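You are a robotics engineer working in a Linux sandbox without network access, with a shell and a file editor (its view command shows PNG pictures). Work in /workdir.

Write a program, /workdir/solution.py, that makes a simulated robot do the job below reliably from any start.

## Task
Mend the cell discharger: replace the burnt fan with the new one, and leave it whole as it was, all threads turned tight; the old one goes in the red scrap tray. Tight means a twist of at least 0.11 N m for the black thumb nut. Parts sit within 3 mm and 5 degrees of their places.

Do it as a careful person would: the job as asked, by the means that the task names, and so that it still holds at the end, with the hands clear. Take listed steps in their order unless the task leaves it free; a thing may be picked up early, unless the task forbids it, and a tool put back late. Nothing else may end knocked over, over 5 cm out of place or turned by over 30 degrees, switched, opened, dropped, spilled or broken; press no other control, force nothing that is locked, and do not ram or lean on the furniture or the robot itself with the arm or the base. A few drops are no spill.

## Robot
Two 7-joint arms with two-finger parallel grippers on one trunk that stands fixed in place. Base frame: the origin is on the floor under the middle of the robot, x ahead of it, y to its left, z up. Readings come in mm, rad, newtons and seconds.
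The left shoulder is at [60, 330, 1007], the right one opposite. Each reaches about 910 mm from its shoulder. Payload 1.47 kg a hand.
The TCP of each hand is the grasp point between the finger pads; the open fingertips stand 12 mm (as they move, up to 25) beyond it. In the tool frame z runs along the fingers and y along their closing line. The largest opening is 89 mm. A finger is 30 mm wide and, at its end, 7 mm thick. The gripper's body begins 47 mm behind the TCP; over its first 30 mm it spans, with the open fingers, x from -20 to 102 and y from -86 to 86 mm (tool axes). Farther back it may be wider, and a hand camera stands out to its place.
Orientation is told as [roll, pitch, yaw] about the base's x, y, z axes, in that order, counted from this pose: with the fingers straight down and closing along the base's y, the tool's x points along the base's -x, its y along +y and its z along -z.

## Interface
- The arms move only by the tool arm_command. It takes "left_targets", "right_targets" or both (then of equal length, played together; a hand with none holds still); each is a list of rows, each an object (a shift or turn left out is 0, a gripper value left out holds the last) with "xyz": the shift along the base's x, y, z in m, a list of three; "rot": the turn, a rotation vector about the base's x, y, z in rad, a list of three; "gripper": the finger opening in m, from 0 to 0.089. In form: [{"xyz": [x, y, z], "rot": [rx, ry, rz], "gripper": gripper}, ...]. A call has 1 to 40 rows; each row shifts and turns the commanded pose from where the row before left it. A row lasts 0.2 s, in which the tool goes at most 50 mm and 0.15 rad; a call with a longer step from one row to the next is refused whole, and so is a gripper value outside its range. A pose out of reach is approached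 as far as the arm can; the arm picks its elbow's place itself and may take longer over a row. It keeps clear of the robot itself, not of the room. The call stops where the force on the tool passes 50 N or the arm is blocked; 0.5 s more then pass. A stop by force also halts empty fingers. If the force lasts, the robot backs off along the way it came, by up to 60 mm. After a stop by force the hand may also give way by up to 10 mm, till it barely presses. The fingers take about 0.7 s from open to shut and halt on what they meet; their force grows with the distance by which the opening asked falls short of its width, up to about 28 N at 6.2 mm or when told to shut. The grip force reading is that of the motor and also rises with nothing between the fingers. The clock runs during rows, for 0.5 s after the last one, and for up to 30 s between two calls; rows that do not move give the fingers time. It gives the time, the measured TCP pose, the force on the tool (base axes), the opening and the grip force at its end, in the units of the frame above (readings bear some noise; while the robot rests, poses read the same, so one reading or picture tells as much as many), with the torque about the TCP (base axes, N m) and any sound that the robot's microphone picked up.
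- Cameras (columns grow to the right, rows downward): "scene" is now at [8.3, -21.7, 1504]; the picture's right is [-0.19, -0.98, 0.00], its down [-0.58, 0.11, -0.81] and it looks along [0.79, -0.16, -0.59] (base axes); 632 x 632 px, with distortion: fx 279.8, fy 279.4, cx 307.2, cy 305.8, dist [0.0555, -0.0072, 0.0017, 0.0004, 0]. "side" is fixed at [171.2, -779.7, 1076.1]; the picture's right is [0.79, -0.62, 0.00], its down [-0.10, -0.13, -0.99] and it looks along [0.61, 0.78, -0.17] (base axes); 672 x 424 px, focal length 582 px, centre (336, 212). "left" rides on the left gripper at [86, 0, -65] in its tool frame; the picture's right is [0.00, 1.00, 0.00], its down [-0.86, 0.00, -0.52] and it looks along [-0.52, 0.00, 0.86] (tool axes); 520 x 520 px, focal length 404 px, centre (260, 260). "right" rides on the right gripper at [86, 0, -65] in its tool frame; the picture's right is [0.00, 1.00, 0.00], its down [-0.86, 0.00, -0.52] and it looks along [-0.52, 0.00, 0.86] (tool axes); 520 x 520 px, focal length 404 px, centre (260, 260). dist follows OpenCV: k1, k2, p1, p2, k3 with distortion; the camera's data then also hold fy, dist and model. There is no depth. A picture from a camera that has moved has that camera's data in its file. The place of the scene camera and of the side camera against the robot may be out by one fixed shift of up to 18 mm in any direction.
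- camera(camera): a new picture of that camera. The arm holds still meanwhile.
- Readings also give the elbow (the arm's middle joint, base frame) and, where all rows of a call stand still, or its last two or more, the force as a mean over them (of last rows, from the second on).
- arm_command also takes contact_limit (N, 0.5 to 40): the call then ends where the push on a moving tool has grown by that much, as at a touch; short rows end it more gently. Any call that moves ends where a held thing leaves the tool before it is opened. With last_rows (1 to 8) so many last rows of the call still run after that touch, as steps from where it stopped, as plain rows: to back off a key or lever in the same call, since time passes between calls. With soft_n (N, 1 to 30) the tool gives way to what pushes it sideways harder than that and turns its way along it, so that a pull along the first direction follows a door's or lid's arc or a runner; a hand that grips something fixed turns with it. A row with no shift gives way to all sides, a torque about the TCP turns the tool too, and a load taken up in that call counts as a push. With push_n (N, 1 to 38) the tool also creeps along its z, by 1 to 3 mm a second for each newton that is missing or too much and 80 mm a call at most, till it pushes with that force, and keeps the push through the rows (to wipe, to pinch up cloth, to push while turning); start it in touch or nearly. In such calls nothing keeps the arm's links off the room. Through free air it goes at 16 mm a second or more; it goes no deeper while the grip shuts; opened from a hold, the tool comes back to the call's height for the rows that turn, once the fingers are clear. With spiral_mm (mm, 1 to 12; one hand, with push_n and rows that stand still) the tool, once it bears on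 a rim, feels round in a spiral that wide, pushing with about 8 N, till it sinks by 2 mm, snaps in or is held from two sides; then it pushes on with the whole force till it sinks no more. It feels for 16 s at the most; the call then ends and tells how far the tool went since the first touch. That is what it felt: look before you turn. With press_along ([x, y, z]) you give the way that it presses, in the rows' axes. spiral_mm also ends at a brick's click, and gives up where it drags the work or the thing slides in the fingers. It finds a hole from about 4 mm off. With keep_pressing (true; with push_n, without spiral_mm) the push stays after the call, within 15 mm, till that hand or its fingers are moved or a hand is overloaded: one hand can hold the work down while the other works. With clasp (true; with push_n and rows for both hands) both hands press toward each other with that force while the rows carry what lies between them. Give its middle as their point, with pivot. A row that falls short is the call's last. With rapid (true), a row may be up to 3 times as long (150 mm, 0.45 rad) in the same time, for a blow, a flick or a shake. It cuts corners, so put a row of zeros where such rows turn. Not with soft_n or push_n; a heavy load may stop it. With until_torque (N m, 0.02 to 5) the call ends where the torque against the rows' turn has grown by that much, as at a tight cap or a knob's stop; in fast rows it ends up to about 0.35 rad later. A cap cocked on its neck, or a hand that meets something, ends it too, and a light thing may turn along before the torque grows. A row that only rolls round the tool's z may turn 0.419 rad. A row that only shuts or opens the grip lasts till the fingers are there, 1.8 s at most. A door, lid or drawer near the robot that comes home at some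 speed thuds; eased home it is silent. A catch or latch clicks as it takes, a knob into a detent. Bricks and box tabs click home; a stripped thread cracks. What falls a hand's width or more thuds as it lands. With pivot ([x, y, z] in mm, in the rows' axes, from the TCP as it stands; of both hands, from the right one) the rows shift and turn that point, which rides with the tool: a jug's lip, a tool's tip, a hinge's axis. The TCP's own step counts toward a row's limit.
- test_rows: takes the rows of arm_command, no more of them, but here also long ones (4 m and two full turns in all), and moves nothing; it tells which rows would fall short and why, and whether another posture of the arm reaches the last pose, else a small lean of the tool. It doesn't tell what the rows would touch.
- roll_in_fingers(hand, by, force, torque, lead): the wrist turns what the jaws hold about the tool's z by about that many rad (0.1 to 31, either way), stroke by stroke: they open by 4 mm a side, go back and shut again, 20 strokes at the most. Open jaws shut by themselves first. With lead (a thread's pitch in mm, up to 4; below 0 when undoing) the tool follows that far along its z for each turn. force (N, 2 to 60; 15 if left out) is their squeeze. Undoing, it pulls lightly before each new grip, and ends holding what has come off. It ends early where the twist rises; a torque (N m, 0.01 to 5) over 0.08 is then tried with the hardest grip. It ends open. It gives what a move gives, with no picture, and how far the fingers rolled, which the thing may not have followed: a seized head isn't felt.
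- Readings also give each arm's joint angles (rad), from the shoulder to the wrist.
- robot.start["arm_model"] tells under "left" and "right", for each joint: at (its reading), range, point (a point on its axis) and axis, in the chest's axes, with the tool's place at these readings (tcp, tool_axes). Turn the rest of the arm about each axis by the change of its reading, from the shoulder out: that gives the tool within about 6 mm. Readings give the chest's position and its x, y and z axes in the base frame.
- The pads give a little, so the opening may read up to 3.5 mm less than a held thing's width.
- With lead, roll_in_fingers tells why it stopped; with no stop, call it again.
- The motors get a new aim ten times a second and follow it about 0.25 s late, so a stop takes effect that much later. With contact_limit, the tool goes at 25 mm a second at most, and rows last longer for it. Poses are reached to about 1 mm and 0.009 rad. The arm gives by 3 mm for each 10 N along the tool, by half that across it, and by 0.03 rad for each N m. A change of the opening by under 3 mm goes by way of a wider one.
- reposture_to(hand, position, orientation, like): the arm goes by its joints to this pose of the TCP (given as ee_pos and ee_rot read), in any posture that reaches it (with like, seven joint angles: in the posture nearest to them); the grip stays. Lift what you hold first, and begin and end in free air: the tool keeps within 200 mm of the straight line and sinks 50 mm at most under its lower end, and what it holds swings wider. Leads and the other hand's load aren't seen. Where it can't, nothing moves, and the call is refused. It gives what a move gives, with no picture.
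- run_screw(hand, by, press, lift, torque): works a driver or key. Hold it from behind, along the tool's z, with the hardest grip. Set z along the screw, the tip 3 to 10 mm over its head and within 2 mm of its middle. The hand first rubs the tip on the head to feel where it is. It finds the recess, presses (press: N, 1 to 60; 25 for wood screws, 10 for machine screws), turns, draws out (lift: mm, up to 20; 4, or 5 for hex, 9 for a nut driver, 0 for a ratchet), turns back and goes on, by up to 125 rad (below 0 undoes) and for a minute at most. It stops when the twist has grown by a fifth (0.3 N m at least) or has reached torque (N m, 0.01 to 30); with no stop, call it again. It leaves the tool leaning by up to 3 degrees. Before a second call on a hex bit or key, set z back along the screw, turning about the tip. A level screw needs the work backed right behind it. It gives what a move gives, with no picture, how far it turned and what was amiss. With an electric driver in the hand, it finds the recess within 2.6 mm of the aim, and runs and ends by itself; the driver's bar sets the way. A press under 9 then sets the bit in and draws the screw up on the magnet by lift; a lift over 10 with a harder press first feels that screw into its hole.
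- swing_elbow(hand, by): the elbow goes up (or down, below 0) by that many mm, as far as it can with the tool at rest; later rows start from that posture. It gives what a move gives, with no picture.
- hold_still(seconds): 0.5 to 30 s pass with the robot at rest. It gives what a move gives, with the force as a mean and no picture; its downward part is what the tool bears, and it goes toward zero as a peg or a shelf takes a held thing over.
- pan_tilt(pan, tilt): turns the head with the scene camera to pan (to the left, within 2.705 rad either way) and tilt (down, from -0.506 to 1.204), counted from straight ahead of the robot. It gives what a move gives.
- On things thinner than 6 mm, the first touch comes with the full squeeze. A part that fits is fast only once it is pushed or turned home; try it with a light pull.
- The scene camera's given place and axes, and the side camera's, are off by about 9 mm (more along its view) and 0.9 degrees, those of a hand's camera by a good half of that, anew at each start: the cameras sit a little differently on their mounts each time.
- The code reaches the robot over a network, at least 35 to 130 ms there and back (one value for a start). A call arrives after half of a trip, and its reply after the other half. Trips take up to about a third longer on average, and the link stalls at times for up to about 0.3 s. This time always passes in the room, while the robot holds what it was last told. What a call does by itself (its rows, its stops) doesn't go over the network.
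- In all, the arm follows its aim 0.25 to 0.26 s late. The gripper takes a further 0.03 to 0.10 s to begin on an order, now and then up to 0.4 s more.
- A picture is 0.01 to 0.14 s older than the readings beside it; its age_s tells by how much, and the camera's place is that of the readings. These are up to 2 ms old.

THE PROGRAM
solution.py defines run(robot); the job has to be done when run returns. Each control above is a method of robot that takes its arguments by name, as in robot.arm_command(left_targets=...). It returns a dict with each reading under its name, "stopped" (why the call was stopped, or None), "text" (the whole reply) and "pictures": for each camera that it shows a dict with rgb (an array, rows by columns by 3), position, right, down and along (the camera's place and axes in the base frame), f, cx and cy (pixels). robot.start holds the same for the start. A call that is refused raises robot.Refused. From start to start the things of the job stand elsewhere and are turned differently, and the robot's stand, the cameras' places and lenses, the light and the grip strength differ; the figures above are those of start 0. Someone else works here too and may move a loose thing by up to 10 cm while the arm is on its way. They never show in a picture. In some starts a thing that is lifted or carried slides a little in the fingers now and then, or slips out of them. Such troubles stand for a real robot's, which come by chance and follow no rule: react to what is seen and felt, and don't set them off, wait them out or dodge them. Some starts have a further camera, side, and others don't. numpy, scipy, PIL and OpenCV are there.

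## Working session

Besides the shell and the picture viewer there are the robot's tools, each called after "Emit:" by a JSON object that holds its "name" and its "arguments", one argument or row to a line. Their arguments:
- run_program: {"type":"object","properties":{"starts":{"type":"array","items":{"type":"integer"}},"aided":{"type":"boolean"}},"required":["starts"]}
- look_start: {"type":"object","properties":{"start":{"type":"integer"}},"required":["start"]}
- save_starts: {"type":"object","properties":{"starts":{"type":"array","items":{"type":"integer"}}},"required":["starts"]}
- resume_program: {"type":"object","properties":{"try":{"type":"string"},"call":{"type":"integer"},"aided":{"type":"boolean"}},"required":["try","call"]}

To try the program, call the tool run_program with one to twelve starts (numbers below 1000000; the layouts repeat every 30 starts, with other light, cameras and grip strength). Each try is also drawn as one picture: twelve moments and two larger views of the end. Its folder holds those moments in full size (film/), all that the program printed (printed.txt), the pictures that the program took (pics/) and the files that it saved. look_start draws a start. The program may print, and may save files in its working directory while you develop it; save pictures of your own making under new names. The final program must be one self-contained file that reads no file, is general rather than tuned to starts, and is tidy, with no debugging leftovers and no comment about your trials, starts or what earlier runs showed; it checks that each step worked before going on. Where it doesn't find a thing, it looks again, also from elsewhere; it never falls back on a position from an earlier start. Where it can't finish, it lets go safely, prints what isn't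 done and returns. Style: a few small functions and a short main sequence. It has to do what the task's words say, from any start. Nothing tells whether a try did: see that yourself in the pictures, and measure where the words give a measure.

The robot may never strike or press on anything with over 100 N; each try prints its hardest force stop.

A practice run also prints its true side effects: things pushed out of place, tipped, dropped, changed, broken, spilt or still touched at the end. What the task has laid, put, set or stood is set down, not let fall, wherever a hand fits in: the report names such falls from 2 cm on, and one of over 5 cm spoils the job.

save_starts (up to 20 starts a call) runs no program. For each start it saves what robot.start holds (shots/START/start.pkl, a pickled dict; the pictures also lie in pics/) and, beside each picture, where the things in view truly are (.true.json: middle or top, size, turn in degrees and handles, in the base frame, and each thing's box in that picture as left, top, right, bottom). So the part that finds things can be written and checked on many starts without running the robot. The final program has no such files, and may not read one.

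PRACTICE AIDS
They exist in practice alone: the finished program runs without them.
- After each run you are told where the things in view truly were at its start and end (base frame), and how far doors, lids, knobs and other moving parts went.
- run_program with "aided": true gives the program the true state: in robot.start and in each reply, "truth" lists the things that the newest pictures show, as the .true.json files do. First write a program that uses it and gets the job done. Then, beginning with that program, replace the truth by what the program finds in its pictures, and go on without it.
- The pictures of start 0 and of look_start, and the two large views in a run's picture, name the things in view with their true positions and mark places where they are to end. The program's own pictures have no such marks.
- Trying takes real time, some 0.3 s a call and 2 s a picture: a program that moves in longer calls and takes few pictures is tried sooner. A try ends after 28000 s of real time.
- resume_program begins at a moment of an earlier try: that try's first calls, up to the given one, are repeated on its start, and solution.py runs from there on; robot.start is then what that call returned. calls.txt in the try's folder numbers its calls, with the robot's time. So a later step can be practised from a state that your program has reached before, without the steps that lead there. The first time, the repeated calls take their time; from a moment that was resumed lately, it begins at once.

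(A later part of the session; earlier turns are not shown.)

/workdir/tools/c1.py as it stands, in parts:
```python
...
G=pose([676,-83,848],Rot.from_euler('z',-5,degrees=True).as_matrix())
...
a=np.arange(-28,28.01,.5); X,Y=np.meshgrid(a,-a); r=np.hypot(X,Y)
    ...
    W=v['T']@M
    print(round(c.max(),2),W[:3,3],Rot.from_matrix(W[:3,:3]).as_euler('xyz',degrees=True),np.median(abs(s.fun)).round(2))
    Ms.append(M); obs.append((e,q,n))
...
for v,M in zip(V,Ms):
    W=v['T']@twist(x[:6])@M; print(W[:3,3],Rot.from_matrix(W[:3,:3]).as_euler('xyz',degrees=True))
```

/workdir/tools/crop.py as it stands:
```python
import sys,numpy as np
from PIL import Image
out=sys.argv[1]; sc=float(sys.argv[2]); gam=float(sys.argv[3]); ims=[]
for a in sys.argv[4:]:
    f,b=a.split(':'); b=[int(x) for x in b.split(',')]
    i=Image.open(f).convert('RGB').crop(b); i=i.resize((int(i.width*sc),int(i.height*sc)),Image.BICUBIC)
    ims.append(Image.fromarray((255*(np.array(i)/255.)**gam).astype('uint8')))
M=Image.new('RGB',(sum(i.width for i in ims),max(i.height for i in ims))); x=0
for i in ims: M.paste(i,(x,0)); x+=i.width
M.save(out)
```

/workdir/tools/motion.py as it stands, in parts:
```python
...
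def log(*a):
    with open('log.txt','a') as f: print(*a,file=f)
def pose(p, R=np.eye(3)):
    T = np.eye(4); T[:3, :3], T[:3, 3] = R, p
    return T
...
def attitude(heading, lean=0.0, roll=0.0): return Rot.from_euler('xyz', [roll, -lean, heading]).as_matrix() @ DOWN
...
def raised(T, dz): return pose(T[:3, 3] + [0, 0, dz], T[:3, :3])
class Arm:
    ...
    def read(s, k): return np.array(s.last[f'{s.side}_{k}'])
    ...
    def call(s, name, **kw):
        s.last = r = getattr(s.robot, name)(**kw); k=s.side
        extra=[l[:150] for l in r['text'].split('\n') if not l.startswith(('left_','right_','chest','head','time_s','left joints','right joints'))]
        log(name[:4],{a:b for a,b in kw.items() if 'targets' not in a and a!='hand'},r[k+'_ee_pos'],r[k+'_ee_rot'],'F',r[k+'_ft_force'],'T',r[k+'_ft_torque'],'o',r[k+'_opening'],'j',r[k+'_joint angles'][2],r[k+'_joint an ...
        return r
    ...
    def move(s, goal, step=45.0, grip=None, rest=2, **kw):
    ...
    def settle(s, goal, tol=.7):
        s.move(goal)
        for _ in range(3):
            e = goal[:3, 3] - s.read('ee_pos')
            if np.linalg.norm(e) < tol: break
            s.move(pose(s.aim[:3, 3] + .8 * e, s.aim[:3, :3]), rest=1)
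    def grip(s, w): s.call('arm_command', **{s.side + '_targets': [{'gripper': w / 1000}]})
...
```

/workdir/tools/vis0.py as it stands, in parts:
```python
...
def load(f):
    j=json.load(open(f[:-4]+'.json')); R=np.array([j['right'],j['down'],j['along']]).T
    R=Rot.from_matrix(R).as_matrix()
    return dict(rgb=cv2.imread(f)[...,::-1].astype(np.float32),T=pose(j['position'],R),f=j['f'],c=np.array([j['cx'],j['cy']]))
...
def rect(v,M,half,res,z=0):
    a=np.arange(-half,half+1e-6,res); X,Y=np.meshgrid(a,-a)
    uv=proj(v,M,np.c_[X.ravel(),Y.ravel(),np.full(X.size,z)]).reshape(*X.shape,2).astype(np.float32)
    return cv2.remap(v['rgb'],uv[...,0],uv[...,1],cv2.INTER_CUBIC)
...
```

View /workdir/v/a.png

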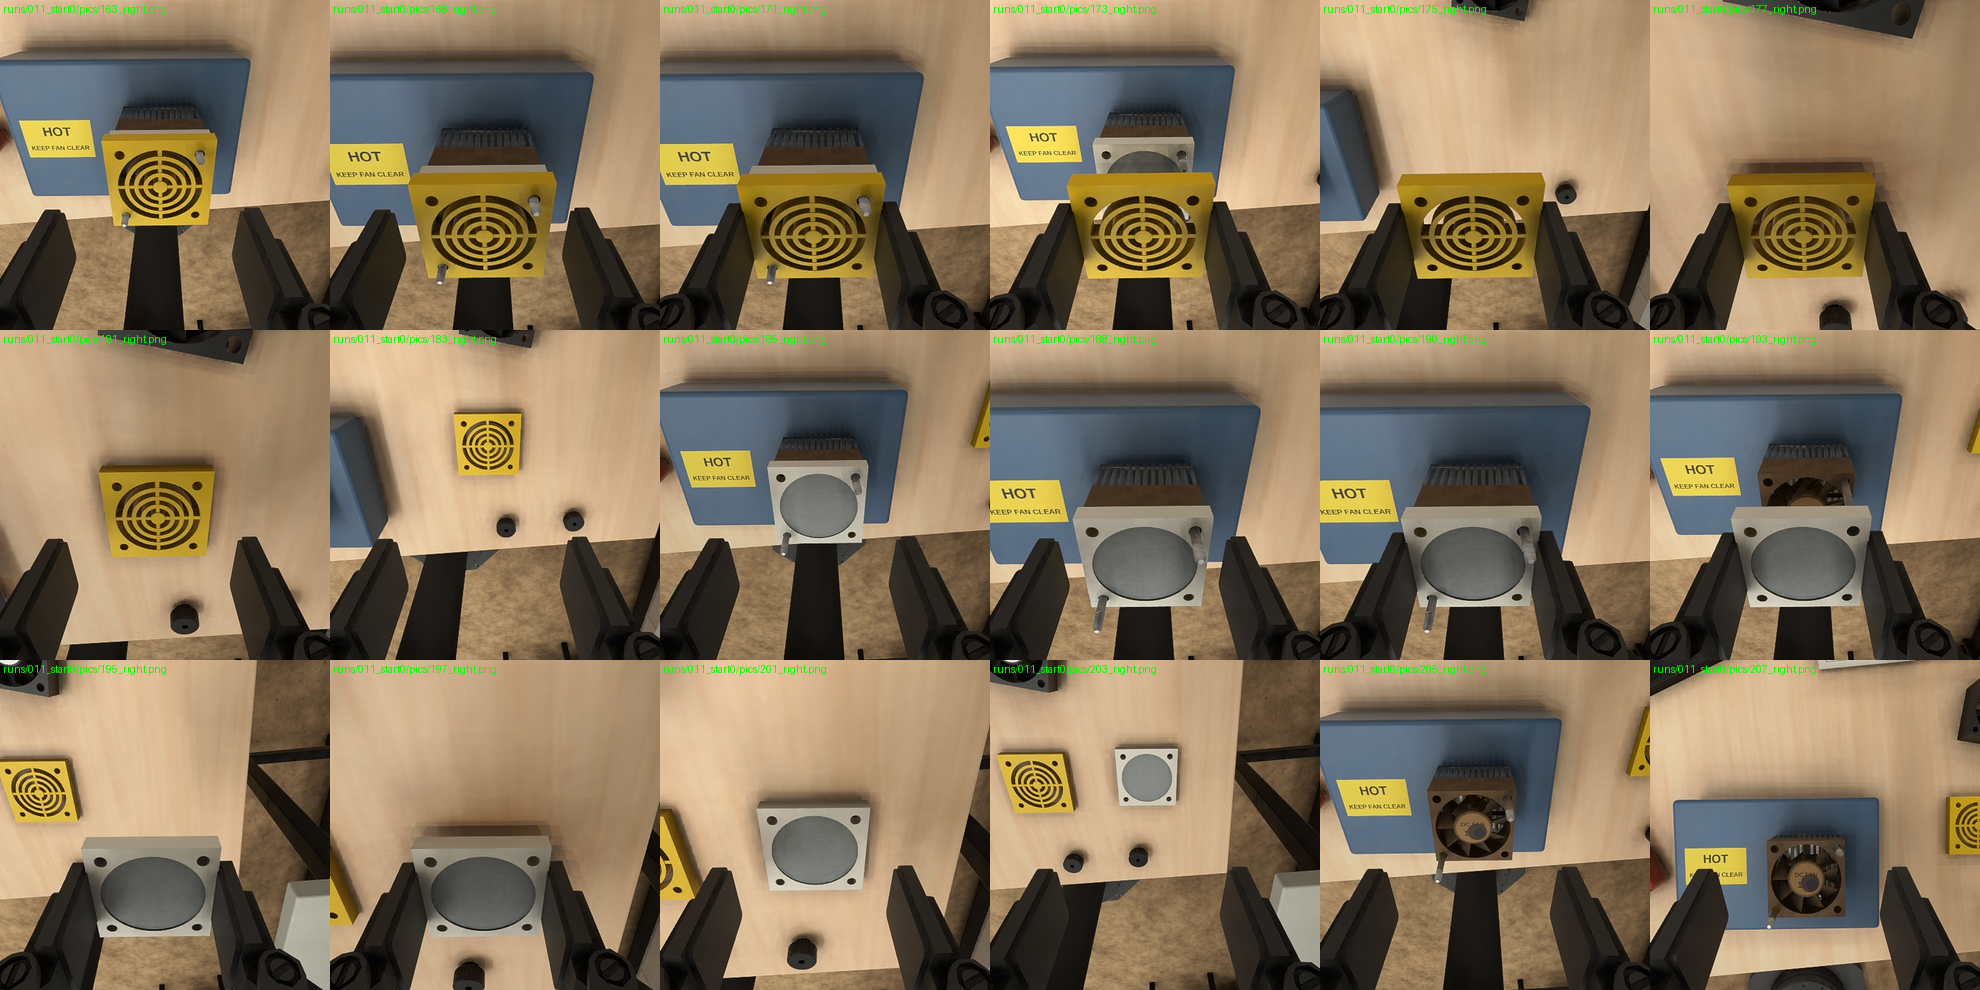

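View /workdir/v/b.png

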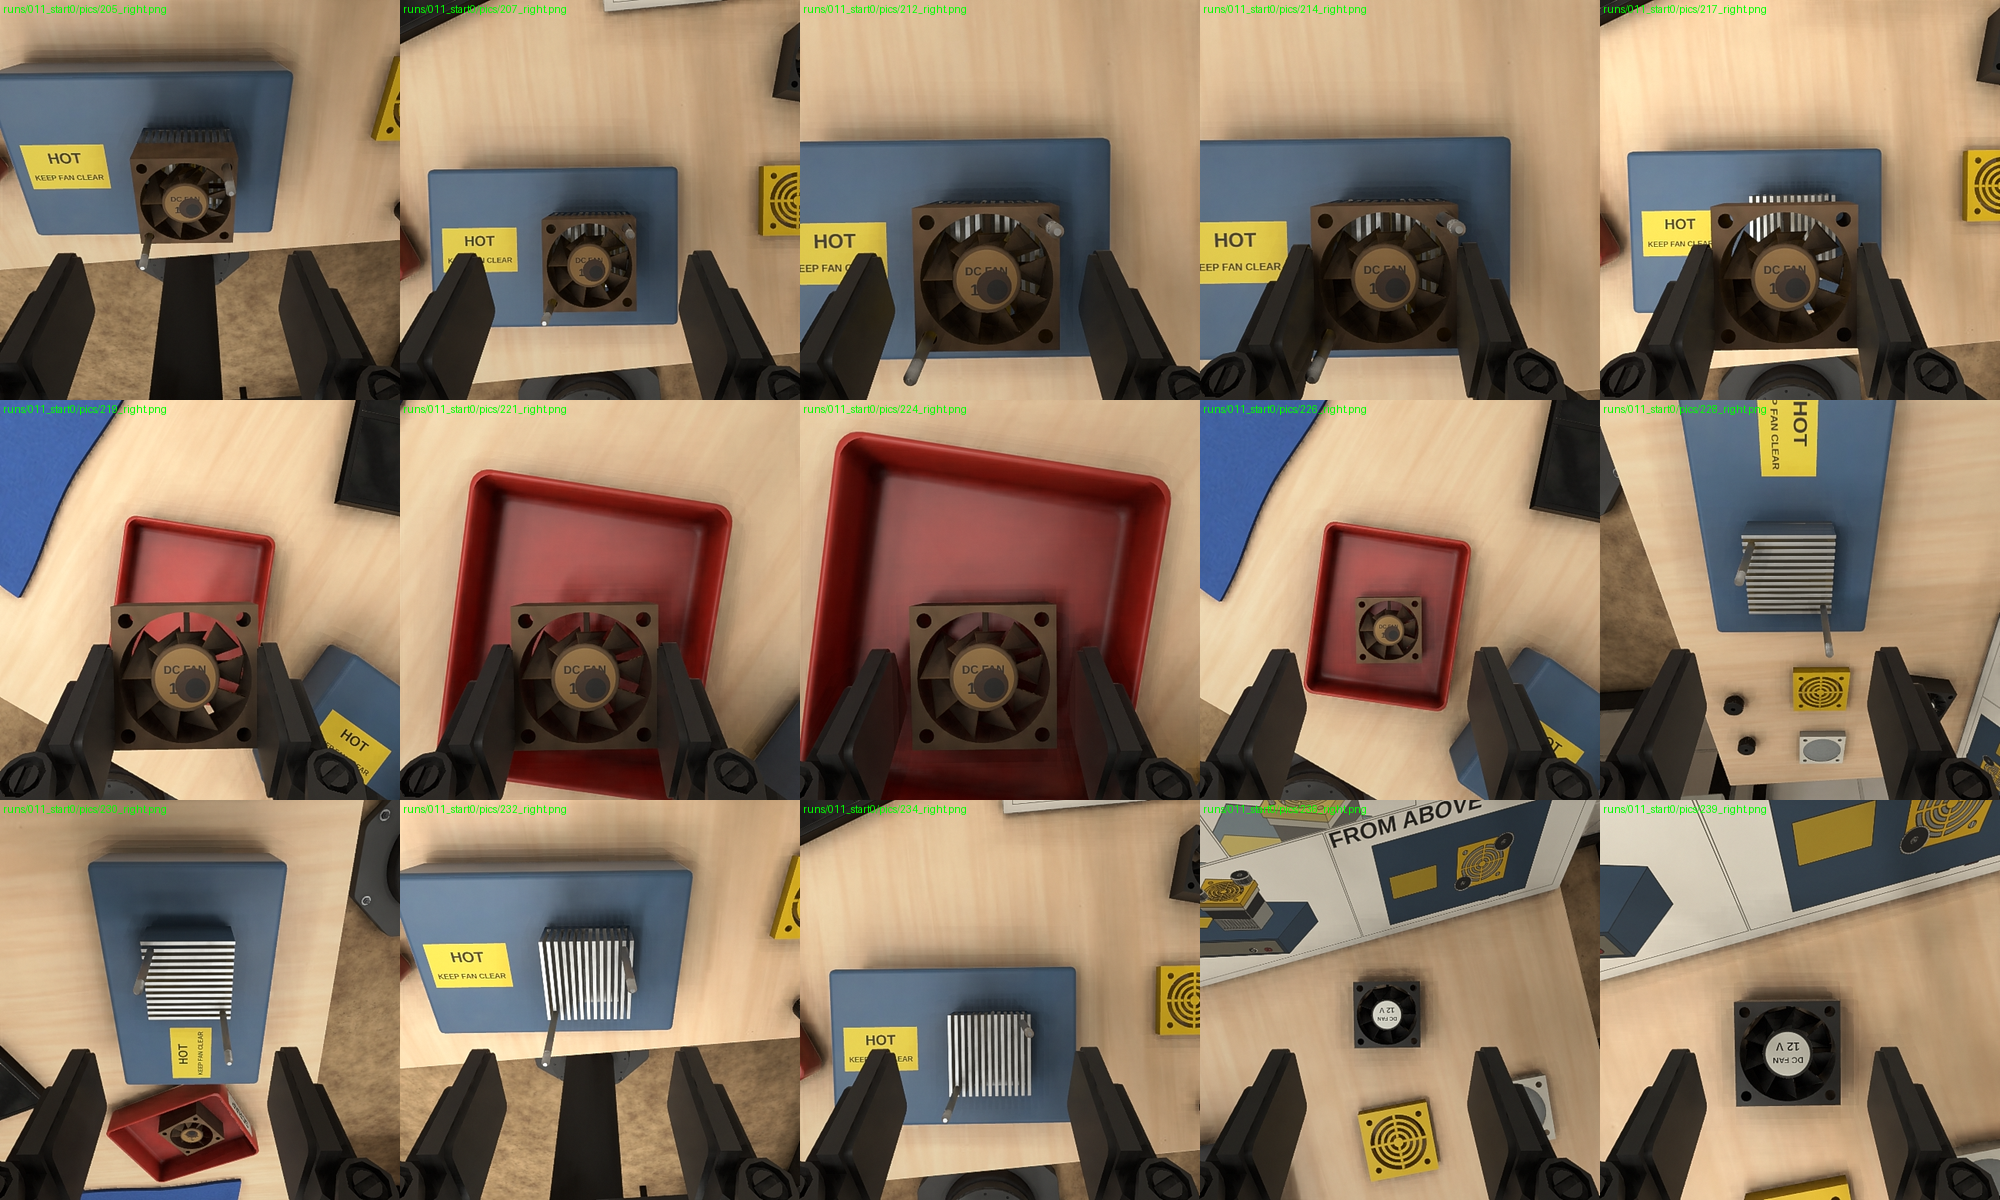

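```bash
cd /workdir && sed -n '112,126p' runs/009_start0/calls.txt | cut -c1-220; grep -n "roll" runs/009_start0/log.txt | cut -c1-420 | head -8; grep -n -A4 "roll" runs/009_start0/log.txt | tail -8 | cut -c1-200
```

```text
112 296.4 s arm_command
113 299.4 s arm_command
114 302.7 s arm_command
115 303.9 s arm_command
116 304.9 s arm_command
117 305.9 s arm_command
118 306.1 s camera
119 370.2 s roll_in_fingers
120 442.9 s roll_in_fingers
121 473.0 s roll_in_fingers
122 475.1 s arm_command
123 475.2 s camera
124 477.6 s arm_command
125 479.5 s arm_command
126 479.6 s camera
7:roll {'by': -31, 'force': 30, 'lead': -0.7} | [ 693.6 -104.2  878.4] [-0.007, 0.003, 0.263] F [0.6, 0.7, 0.2] T [0.03, -0.01, -0.02] o 30.8 0.1 j7 -2.852 t 370.2 ['fingers rolled: -16.057', 'strokes: 6']
8:roll {'by': -31, 'force': 30, 'lead': -0.7} | [ 694.4 -104.5  880. ] [0.0, -0.005, 0.087] F [-0.7, 0.2, -0.9] T [0.01, 0.01, 0.02] o 30.8 0.0 j7 -2.691 t 442.9 ['fingers rolled: -15.533', 'strokes: 6']
9:roll {'by': -31, 'force': 30, 'lead': -0.7} | [ 694.8 -103.5  885.2] [-0.005, -0.002, 0.084] F [1.0, -1.4, -0.7] T [-0.01, -0.02, 0.0] o 19.9 27.7 j7 -2.69 t 473.0 ['fingers rolled: -6.283', 'strokes: 3', 'stopped: it has come off its thread and is still held']
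7:roll {'by': -31, 'force': 30, 'lead': -0.7} | [ 693.6 -104.2  878.4] [-0.007, 0.003, 0.263] F [0.6, 0.7, 0.2] T [0.03, -0.01, -0.02] o 30.8 0.1 j7 -2.852 t 370.2 ['fingers rolled: -16.057', 'strokes
8:roll {'by': -31, 'force': 30, 'lead': -0.7} | [ 694.4 -104.5  880. ] [0.0, -0.005, 0.087] F [-0.7, 0.2, -0.9] T [0.01, 0.01, 0.02] o 30.8 0.0 j7 -2.691 t 442.9 ['fingers rolled: -15.533', 'strokes: 
9:roll {'by': -31, 'force': 30, 'lead': -0.7} | [ 694.8 -103.5  885.2] [-0.005, -0.002, 0.084] F [1.0, -1.4, -0.7] T [-0.01, -0.02, 0.0] o 19.9 27.7 j7 -2.69 t 473.0 ['fingers rolled: -6.283', 'stroke
10-go [ 694.8 -103.5  900.2] | [ 694.9 -105.   900.7] [-0.005, -0.002, 0.084] F [-0.3, 0.2, -0.3] T [0.02, -0.01, 0.0] o 19.9 27.8 j7 -2.698 t 475.1 None
11-   true tcp [ 695.39 -104.94  900.61] [-0.0043 -0.0007  0.0846]
12-go [ 600.  -330.   910.2] | [ 600.1 -331.4  914. ] [-0.005, 0.0, 0.084] F [0.6, 0.4, -0.2] T [0.01, -0.02, -0.01] o 19.9 28.0 j7 -3.06 t 477.6 None
13-go [ 600 -330  785] | [ 600.  -331.9  885.3] [-0.005, 0.003, 0.688] F [0.1, -0.7, 0.3] T [-0.01, 0.0, -0.01] o 19.9 27.5 j7 -3.065 t 479.5 ['right hand out of reach, approached as far as the arm ca
```

```bash
cd /workdir && cp tools/motion.py solution.py && cat >> solution.py <<'EOF'

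def run(robot):
    H=Arm(robot)
    Y=attitude(np.pi+.084)
    P=lambda x,y,z,R=Y: pose([x,y,z],R)
    def true():
        p=robot.camera(camera='right')['pictures']['right']; R=np.array([p['right'],p['down'],p['along']]).T
        M=np.array([[0,1,0],[-.856,0,-.517],[-.517,0,.856]]).T
        Rt=R@M.T; t=np.array(p['position'])-Rt@[86.27,.05,-64.82]; log('   true',t.round(2)); return t
    s=np.array([694.6,-103.7])
    for d in ((0,0),(0,1),(0,2),(0,-1.5),(1.5,0),(0,0)):
        H.settle(P(*(s+d),888),.5); true()
        H.move(raised(H.aim,-14),step=1,contact_limit=2,rest=0); true()
        if d!=(0,0) or not hasattr(H,'again'): H.again=1; H.move(raised(H.aim,10),step=3)
    H.grip(32); true()
    for k in range(4):
        r=H.call('roll_in_fingers',hand='right',by=31,force=30,lead=.7,torque=.15); true()
        log(r['text'])
        if r['stopped']: break
    H.aim=H.tool
    for t in (.15,.2,.25,.3,.4):
        r=H.call('roll_in_fingers',hand='right',by=1.5,force=30,lead=.7,torque=t); true()
    H.aim=H.tool; H.move(raised(H.aim,30)); true()
EOF
```

```text
(no output)
```

Emit:
{"name": "resume_program", "arguments": {
  "try": "009_start0",
  "call": 122
}}

```text
start 0: the program ran to its end; ended at 731 s after 63 calls; force stops 0; side effects: none; picture: runs/012_start0/film.png
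truly, at the start (base frame, mm): cell discharger middle [678.0, -58.0, 798.0], turned -95.0 degrees; new fan middle [793.0, -269.0, 750.0], turned 75.0 degrees; dust filter middle [676.0, -83.0, 836.0], turned -95.0 degrees; fan guard middle [676.0, -83.0, 844.0], turned -95.0 degrees; black thumb nut middle [658.0, -61.0, 855.0], turned -95.0 degrees; black thumb nut middle [694.0, -104.0, 855.0], turned -95.0 degrees; burnt fan middle [676.0, -83.0, 822.0], turned -95.0 degrees; scrap top [703.0, 132.0, 744.0], turned -68.0 degrees; red scrap tray middle [703.0, 132.0, 754.0], turned -68.0 degrees
truly, at the end (base frame, mm): cell discharger middle [678.0, -58.0, 798.0], turned -94.0 degrees; new fan middle [793.0, -269.0, 750.0], turned 75.0 degrees; dust filter middle [677.0, -84.0, 836.0], turned -94.0 degrees; fan guard middle [677.0, -84.0, 844.0], turned -94.0 degrees; black thumb nut middle [599.0, -260.0, 747.0], turned -51.0 degrees; black thumb nut middle [695.0, -105.0, 855.0], turned -160.0 degrees; burnt fan middle [677.0, -84.0, 822.0], turned -94.0 degrees; scrap top [703.0, 132.0, 744.0], turned -68.0 degrees; red scrap tray middle [703.0, 132.0, 754.0], turned -68.0 degrees; discharger leaflet middle [949.0, -267.0, 873.0], turned -90.0 degrees; new carbon filter middle [931.0, 14.0, 745.0], turned 20.0 degrees
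```

```bash
cd /workdir && grep -v '^left_\|^chest\|^head\|^right_j\|^right_el\|^right_ee\|^time_s' runs/012_start0/log.txt | sed "s/the force on the tool changed by.*//" | cut -c1-330; python tools/crop.py v/a.png 1.5 0.7 $(ls runs/012_start0/pics/*_right.png | sed -n '1,4p;6p;12p;13p;14p' | sed 's/$/:170,230,350,470/')
```

```text
arm_ {} [694.2, -103.8, 888.4] [0.002, 0.0, 0.086] F [-0.4, 0.0, -0.3] T [-0.03, -0.01, 0.0] o 19.8 j 0.538 -2.697 t 476.4 []
arm_ {} [693.5, -103.7, 888.1] [0.002, 0.0, 0.086] F [-0.2, -0.9, 0.6] T [-0.01, -0.01, 0.02] o 19.8 j 0.539 -2.695 t 477.5 []
arm_ {} [694.8, -103.1, 887.0] [0.002, 0.0, 0.086] F [-0.9, 0.0, -0.5] T [0.03, -0.01, 0.01] o 19.8 j 0.538 -2.697 t 478.5 []
arm_ {} [695.3, -104.2, 888.2] [0.002, 0.0, 0.086] F [0.3, 0.2, -0.3] T [-0.01, 0.01, -0.02] o 19.8 j 0.538 -2.698 t 479.5 []
   true [ 695.69 -103.69  888.02]
arm_ {'contact_limit': 2} [695.3, -104.5, 883.0] [0.002, 0.0, 0.086] F [-0.4, -0.4, -0.8] T [-0.01, 0.0, -0.01] o 19.8 j 0.536 -2.697 t 481.8 ["stopped in row 7 (right hand): 
   true [ 695.79 -104.2   882.92]
arm_ {} [694.4, -103.1, 893.1] [0.002, 0.0, 0.086] F [-0.6, 0.6, -0.4] T [-0.03, -0.03, -0.03] o 19.8 j 0.539 -2.698 t 483.7 []
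arm_ {} [694.0, -101.1, 887.9] [0.002, 0.0, 0.086] F [0.0, -0.4, -0.9] T [-0.02, 0.03, -0.02] o 19.8 j 0.538 -2.693 t 484.9 []
arm_ {} [693.8, -102.0, 886.9] [0.002, 0.0, 0.086] F [0.8, 0.6, 0.3] T [0.01, 0.01, 0.0] o 19.8 j 0.538 -2.693 t 486.0 []
arm_ {} [694.8, -102.6, 888.3] [0.002, 0.002, 0.086] F [-1.4, -0.6, -0.4] T [-0.02, 0.0, -0.02] o 19.8 j 0.538 -2.697 t 487.0 []
   true [ 694.98 -102.01  888.2 ]
arm_ {'contact_limit': 2} [695.7, -103.6, 883.6] [0.002, 0.002, 0.086] F [-0.3, -0.2, 0.8] T [0.02, 0.0, 0.0] o 19.8 j 0.534 -2.698 t 489.3 ["stopped in row 8 (right hand): 
   true [ 696.33 -103.15  883.44]
arm_ {} [695.8, -102.8, 893.8] [0.002, 0.0, 0.086] F [0.6, 0.4, -0.2] T [0.01, -0.02, -0.01] o 19.8 j 0.538 -2.7 t 491.2 []
arm_ {} [695.0, -101.1, 888.1] [0.0, -0.007, 0.077] F [-0.1, 0.1, -0.2] T [0.01, 0.01, -0.01] o 19.8 j 0.534 -2.683 t 492.4 []
arm_ {} [694.9, -100.9, 888.0] [-0.002, -0.007, 0.077] F [-0.6, 0.0, -0.1] T [0.0, -0.01, 0.01] o 19.8 j 0.534 -2.683 t 493.5 []
arm_ {} [694.7, -101.9, 888.3] [-0.002, -0.007, 0.077] F [0.4, 0.1, 0.3] T [-0.01, 0.04, 0.01] o 19.8 j 0.534 -2.683 t 494.5 []
   true [ 694.91 -101.58  888.23]
arm_ {'contact_limit': 2} [693.7, -103.1, 883.1] [-0.002, -0.005, 0.077] F [0.3, -0.7, 0.9] T [-0.01, -0.05, 0.01] o 19.8 j 0.534 -2.683 t 496.9 ["stopped in row 8 (right hand): 
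   true [ 694.27 -102.83  882.97]
arm_ {} [694.5, -102.9, 893.4] [-0.002, -0.007, 0.077] F [-0.6, -0.8, 0.4] T [-0.03, 0.0, -0.04] o 19.8 j 0.536 -2.686 t 498.8 []
arm_ {} [695.3, -105.3, 887.8] [0.002, 0.002, 0.086] F [-0.1, 0.1, -0.6] T [-0.03, 0.0, -0.01] o 19.8 j 0.536 -2.7 t 500.1 []
arm_ {} [694.2, -104.9, 889.3] [0.002, 0.002, 0.086] F [-0.6, 0.3, -0.1] T [0.0, 0.02, 0.01] o 19.8 j 0.538 -2.7 t 501.1 []
arm_ {} [694.1, -104.8, 887.9] [0.002, 0.002, 0.086] F [-0.5, 0.3, 0.7] T [-0.02, 0.04, 0.01] o 19.8 j 0.536 -2.698 t 502.1 []
arm_ {} [695.0, -105.1, 887.6] [0.002, 0.002, 0.086] F [0.5, 0.5, 0.5] T [0.01, 0.01, -0.03] o 19.8 j 0.536 -2.7 t 503.1 []
   true [ 695.6  -104.91  888.  ]
arm_ {'contact_limit': 2} [695.2, -104.9, 882.7] [0.002, 0.002, 0.086] F [0.3, -0.1, 0.2] T [-0.02, -0.04, -0.01] o 19.8 j 0.534 -2.698 t 505.2 ["stopped in row 6 (right hand): 
   true [ 695.5  -104.61  882.69]
arm_ {} [694.5, -105.4, 893.1] [0.002, 0.002, 0.086] F [0.1, 0.3, 0.2] T [0.01, 0.01, -0.02] o 19.8 j 0.538 -2.702 t 507.1 []
arm_ {} [695.4, -104.1, 889.0] [0.002, 0.002, 0.086] F [0.5, 0.3, 0.8] T [0.03, 0.0, 0.0] o 19.8 j 0.536 -2.7 t 508.4 []
arm_ {} [696.3, -104.2, 887.9] [0.002, 0.002, 0.086] F [0.6, -0.2, -1.1] T [0.0, 0.02, -0.02] o 19.8 j 0.534 -2.702 t 509.4 []
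arm_ {} [696.3, -104.2, 888.0] [0.002, 0.002, 0.086] F [-0.6, 0.3, -1.0] T [0.04, -0.02, 0.0] o 19.8 j 0.534 -2.702 t 510.4 []
arm_ {} [695.4, -103.1, 888.1] [0.002, 0.002, 0.086] F [0.3, 0.0, 0.0] T [-0.02, -0.01, 0.0] o 19.8 j 0.534 -2.698 t 511.4 []
   true [ 695.82 -102.45  888.21]
arm_ {'contact_limit': 2} [696.2, -102.0, 884.0] [0.002, 0.002, 0.086] F [0.5, -0.1, 0.4] T [-0.03, -0.03, 0.01] o 19.8 j 0.532 -2.698 t 513.5 ["stopped in row 6 (right hand): 
   true [ 696.25 -101.91  883.84]
arm_ {} [696.1, -103.8, 895.4] [0.002, 0.002, 0.086] F [-0.3, 0.6, 0.6] T [-0.02, 0.03, -0.01] o 19.8 j 0.536 -2.704 t 515.5 []
arm_ {} [692.8, -104.9, 888.0] [-0.009, -0.003, 0.085] F [0.3, 0.0, 0.7] T [-0.02, -0.01, -0.03] o 19.8 j 0.532 -2.691 t 516.7 []
arm_ {} [694.5, -103.2, 887.8] [-0.009, -0.003, 0.085] F [0.2, -0.3, -0.8] T [0.03, 0.01, 0.01] o 19.8 j 0.531 -2.691 t 517.7 []
arm_ {} [695.4, -104.6, 888.7] [-0.009, -0.003, 0.085] F [-0.8, 0.1, 0.4] T [0.0, 0.03, 0.0] o 19.8 j 0.531 -2.695 t 518.7 []
arm_ {} [694.3, -103.1, 887.8] [-0.009, -0.003, 0.085] F [0.0, -0.8, -0.2] T [0.02, -0.01, -0.03] o 19.8 j 0.531 -2.691 t 519.8 []
   true [ 694.84 -102.77  887.81]
arm_ {'contact_limit': 2} [695.4, -103.2, 883.6] [-0.011, -0.003, 0.085] F [-1.0, -0.2, 0.6] T [-0.03, 0.02, 0.03] o 19.8 j 0.527 -2.691 t 521.9 ["stopped in row 7 (right hand): 
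   true [ 695.56 -102.83  883.51]
arm_ {} [695.5, -103.1, 883.8] [-0.009, -0.003, 0.085] F [-0.8, -0.9, 0.3] T [0.0, -0.01, -0.05] o 32.0 j 0.529 -2.691 t 523.0 []
   true [ 695.69 -102.71  883.54]
roll {'by': 31, 'force': 30, 'lead': 0.7, 'torque': 0.15} [695.3, -104.1, 881.2] [-0.003, 0.0, 0.944] F [0.1, 0.1, -0.4] T [0.0, -0.01, -0.01] o 30.2 j -0.344 2.417 t 588.2 ['fingers rolled: 21.118', 'strokes: 7']
   true [ 695.25 -103.8   881.04]
right_ft_force: [0.1, 0.1, -0.4]
right_mean force: [0.0, -0.26, 0.02]
right_ft_torque: [0.0, -0.01, -0.01]
right_opening: 30.2
right_finger_force: 0.0
fingers rolled: 21.118
strokes: 7
roll {'by': 31, 'force': 30, 'lead': 0.7, 'torque': 0.15} [694.9, -104.4, 878.6] [0.007, 0.0, -2.443] F [-0.1, 0.7, 0.5] T [-0.01, -0.01, 0.02] o 28.6 j 0.169 -0.291 t 665.9 ['fingers rolled: 16.808', 'strokes: 8', 'stopped: the twist at the wrist rose to the torque asked for']
   true [ 695.13 -104.24  878.69]
right_ft_force: [-0.1, 0.7, 0.5]
right_mean force: [-0.07, 0.09, 0.06]
right_ft_torque: [-0.01, -0.01, 0.02]
right_opening: 28.6
right_finger_force: 0.0
fingers rolled: 16.808
strokes: 8
stopped: the twist at the wrist rose to the torque asked for
roll {'by': 1.5, 'force': 30, 'lead': 0.7, 'torque': 0.15} [695.0, -104.4, 878.7] [0.005, 0.0, -2.536] F [0.6, -0.6, 0.3] T [-0.01, -0.05, 0.01] o 28.6 j 0.152 -0.206 t 677.2 ['fingers rolled: 0.035', 'strokes: 2', 'stopped: the twist at the wrist rose to the torque asked for']
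   true [ 695.33 -104.11  878.52]
roll {'by': 1.5, 'force': 30, 'lead': 0.7, 'torque': 0.2} [695.0, -104.4, 878.7] [0.004, -0.002, -2.648] F [-0.3, 0.5, -0.1] T [-0.01, -0.02, 0.02] o 28.6 j 0.133 -0.101 t 689.0 ['fingers rolled: 0.035', 'strokes: 2', 'stopped: the twist at the wrist rose to the torque asked for']
   true [ 695.26 -104.14  878.61]
roll {'by': 1.5, 'force': 30, 'lead': 0.7, 'torque': 0.25} [695.0, -104.5, 878.7] [0.002, -0.002, -2.841] F [-0.1, -0.8, -0.2] T [0.0, -0.01, 0.01] o 28.6 j 0.099 0.077 t 700.7 ['fingers rolled: 0.035', 'strokes: 2', 'stopped: the twist at the wrist rose to the torque asked for']
   true [ 695.33 -104.5   878.72]
roll {'by': 1.5, 'force': 30, 'lead': 0.7, 'torque': 0.3} [695.3, -104.5, 878.7] [0.0, -0.002, -3.126] F [-0.6, -0.7, -0.2] T [-0.01, 0.03, 0.01] o 28.6 j 0.051 0.342 t 713.0 ['fingers rolled: 0.14', 'strokes: 2', 'stopped: the twist at the wrist rose to the torque asked for']
   true [ 695.55 -104.34  878.63]
roll {'by': 1.5, 'force': 30, 'lead': 0.7, 'torque': 0.4} [695.2, -104.1, 878.7] [0.004, -0.003, 1.579] F [0.8, 0.5, 0.4] T [-0.04, 0.0, -0.01] o 28.6 j -0.223 1.82 t 729.1 ['fingers rolled: 1.501', 'strokes: 3']
   true [ 695.43 -103.87  878.73]
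arm_ {} [694.7, -102.8, 908.3] [0.002, -0.003, 1.579] F [0.2, 0.3, 0.6] T [-0.01, 0.0, 0.0] o 28.6 j -0.225 1.829 t 730.5 []
   true [ 695.29 -102.38  908.21]
```

View /workdir/v/a.png

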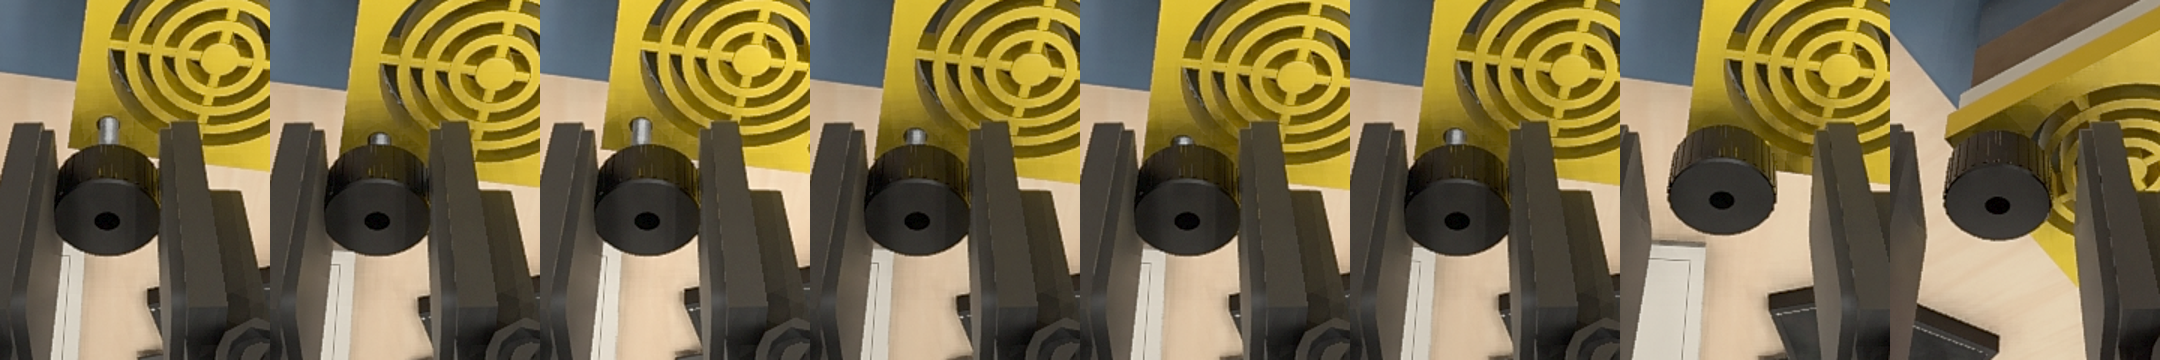

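```bash
mkdir -p /workdir/src && cd /workdir && cat > src/a_geometry.py <<'EOF'
"""Replace the cell discharger's burnt fan with the right hand and its camera (mm, rad, N)."""
from dataclasses import dataclass
from itertools import product

import cv2
import numpy as np
from numpy.linalg import inv, norm
from scipy.ndimage import gaussian_filter1d, map_coordinates, maximum_filter1d
from scipy.optimize import least_squares
from scipy.spatial.transform import Rotation as Rot


class Trouble(Exception):
    """A step did not work; it may be tried again."""


# ---------------------------------------------------------------- poses

def pose(place, axes=np.eye(3)):
    frame = np.eye(4)
    frame[:3, :3], frame[:3, 3] = axes, place
    return frame


def level(x=0.0, y=0.0, z=0.0, yaw=0.0):
    return pose([x, y, z], Rot.from_euler('z', yaw).as_matrix())


def twist(six):
    return pose(six[:3], Rot.from_rotvec(six[3:6]).as_matrix())


def attitude(heading, lean=0.0, roll=0.0):
    """Tool axes with the camera's side toward `heading` and the fingers leaning that way."""
    return Rot.from_euler('xyz', [np.pi + roll, -lean, heading]).as_matrix()


def raised(frame, height):
    return level(z=height) @ frame


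def carried(frame, points):
    return np.asarray(points) @ frame[:3, :3].T + frame[:3, 3]


def yaw_of(frame):
    return np.arctan2(frame[1, 0], frame[0, 0])


def apart(a, b):
    return norm(a[:2, 3] - b[:2, 3])


def wrap(angle):
    return (angle + np.pi) % (2 * np.pi) - np.pi


def grid(*axes):
    return np.stack(np.meshgrid(*axes, indexing='ij'), -1)


EOF
cat > tools/geo.py <<'EOF'
import sys; sys.path.insert(0,'tools')
from vis0 import *
import pickle
np.set_printoptions(precision=2,suppress=True,linewidth=200)
exec(open('tools/c1.py').read().replace("print(round","(round").replace("    print(W[:3,3]","    (W[:3,3]"))
X=twist(x[:6]); Gx=G@twist([x[6],x[7],x[8],x[10],x[11],x[9]])
pickle.dump((X,Gx),open('v/cal0.pkl','wb'))
def o(n,M,half,res,z=0,run='011_start0'):
    v=load(f'runs/{run}/pics/{n:03d}_right.png'); return rect(v,np.linalg.inv(v['T']@X)@M,half,res,z)
from PIL import Image
Rz=lambda a:Rot.from_euler('z',a,degrees=True).as_matrix()
ims=[o(232,Gx@pose([0,30,0]),100,.4,-63),o(234,Gx@pose([0,30,0]),100,.4,-63),o(230,Gx@pose([0,30,0]),100,.4,-63),o(185,Gx,30,.12,-8),o(239,pose([793,-269,760],Rz(165)),30,.12),o(212,Gx,30,.12,-16)]
ims=[255*(np.clip(i[:500,:500],0,255)/255)**g for i,g in zip(ims,(1,1,1,1,.55,.6))]
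Image.fromarray(np.vstack([np.hstack(ims[:3]),np.hstack(ims[3:])]).astype('uint8')).save('v/a.png')
EOF
python tools/geo.py
```

```text
[-0.06  0.41  0.2   0.15  0.21  0.15  0.21  0.14  0.01  0.03] [0.1  0.01 0.03 0.02 0.02 0.02 0.03 0.02 0.02 0.03]
[4.47 0.48 3.12] [-0.43  0.35  0.42] [ 0.31  0.85 -0.1 ] [0.29 0.1  0.22] -0.1373438955767709
[676.13 -82.15 848.54] [-0.33  0.45 -4.81]
[676.15 -82.09 848.36] [-0.29  0.49 -4.79]
[676.39 -82.27 848.09] [-0.12  0.12 -4.77]
[676.49 -82.31 848.  ] [-0.19 -0.02 -4.73]
[676.47 -82.19 847.93] [-0.02  0.05 -4.7 ]
[676.24 -82.11 848.13] [-0.08  0.21 -4.76]
[676.54 -82.14 847.53] [-0.08 -0.04 -4.71]
[676.16 -81.98 847.99] [-0.11  0.18 -4.8 ]
[676.39 -82.26 848.  ] [-0.21  0.12 -4.79]
[676.45 -82.14 847.88] [ 0.11 -0.07 -4.6 ]
[676.23 -82.31 848.08] [-0.09  0.13 -4.66]
[676.16 -82.12 847.64] [ 0.06  0.27 -4.71]
[676.39 -82.21 847.86] [ 0.08 -0.02 -4.56]
[676.45 -82.31 847.92] [ 0.13  0.25 -4.71]
[676.23 -81.92 847.97] [-0.14  0.04 -4.74]
```

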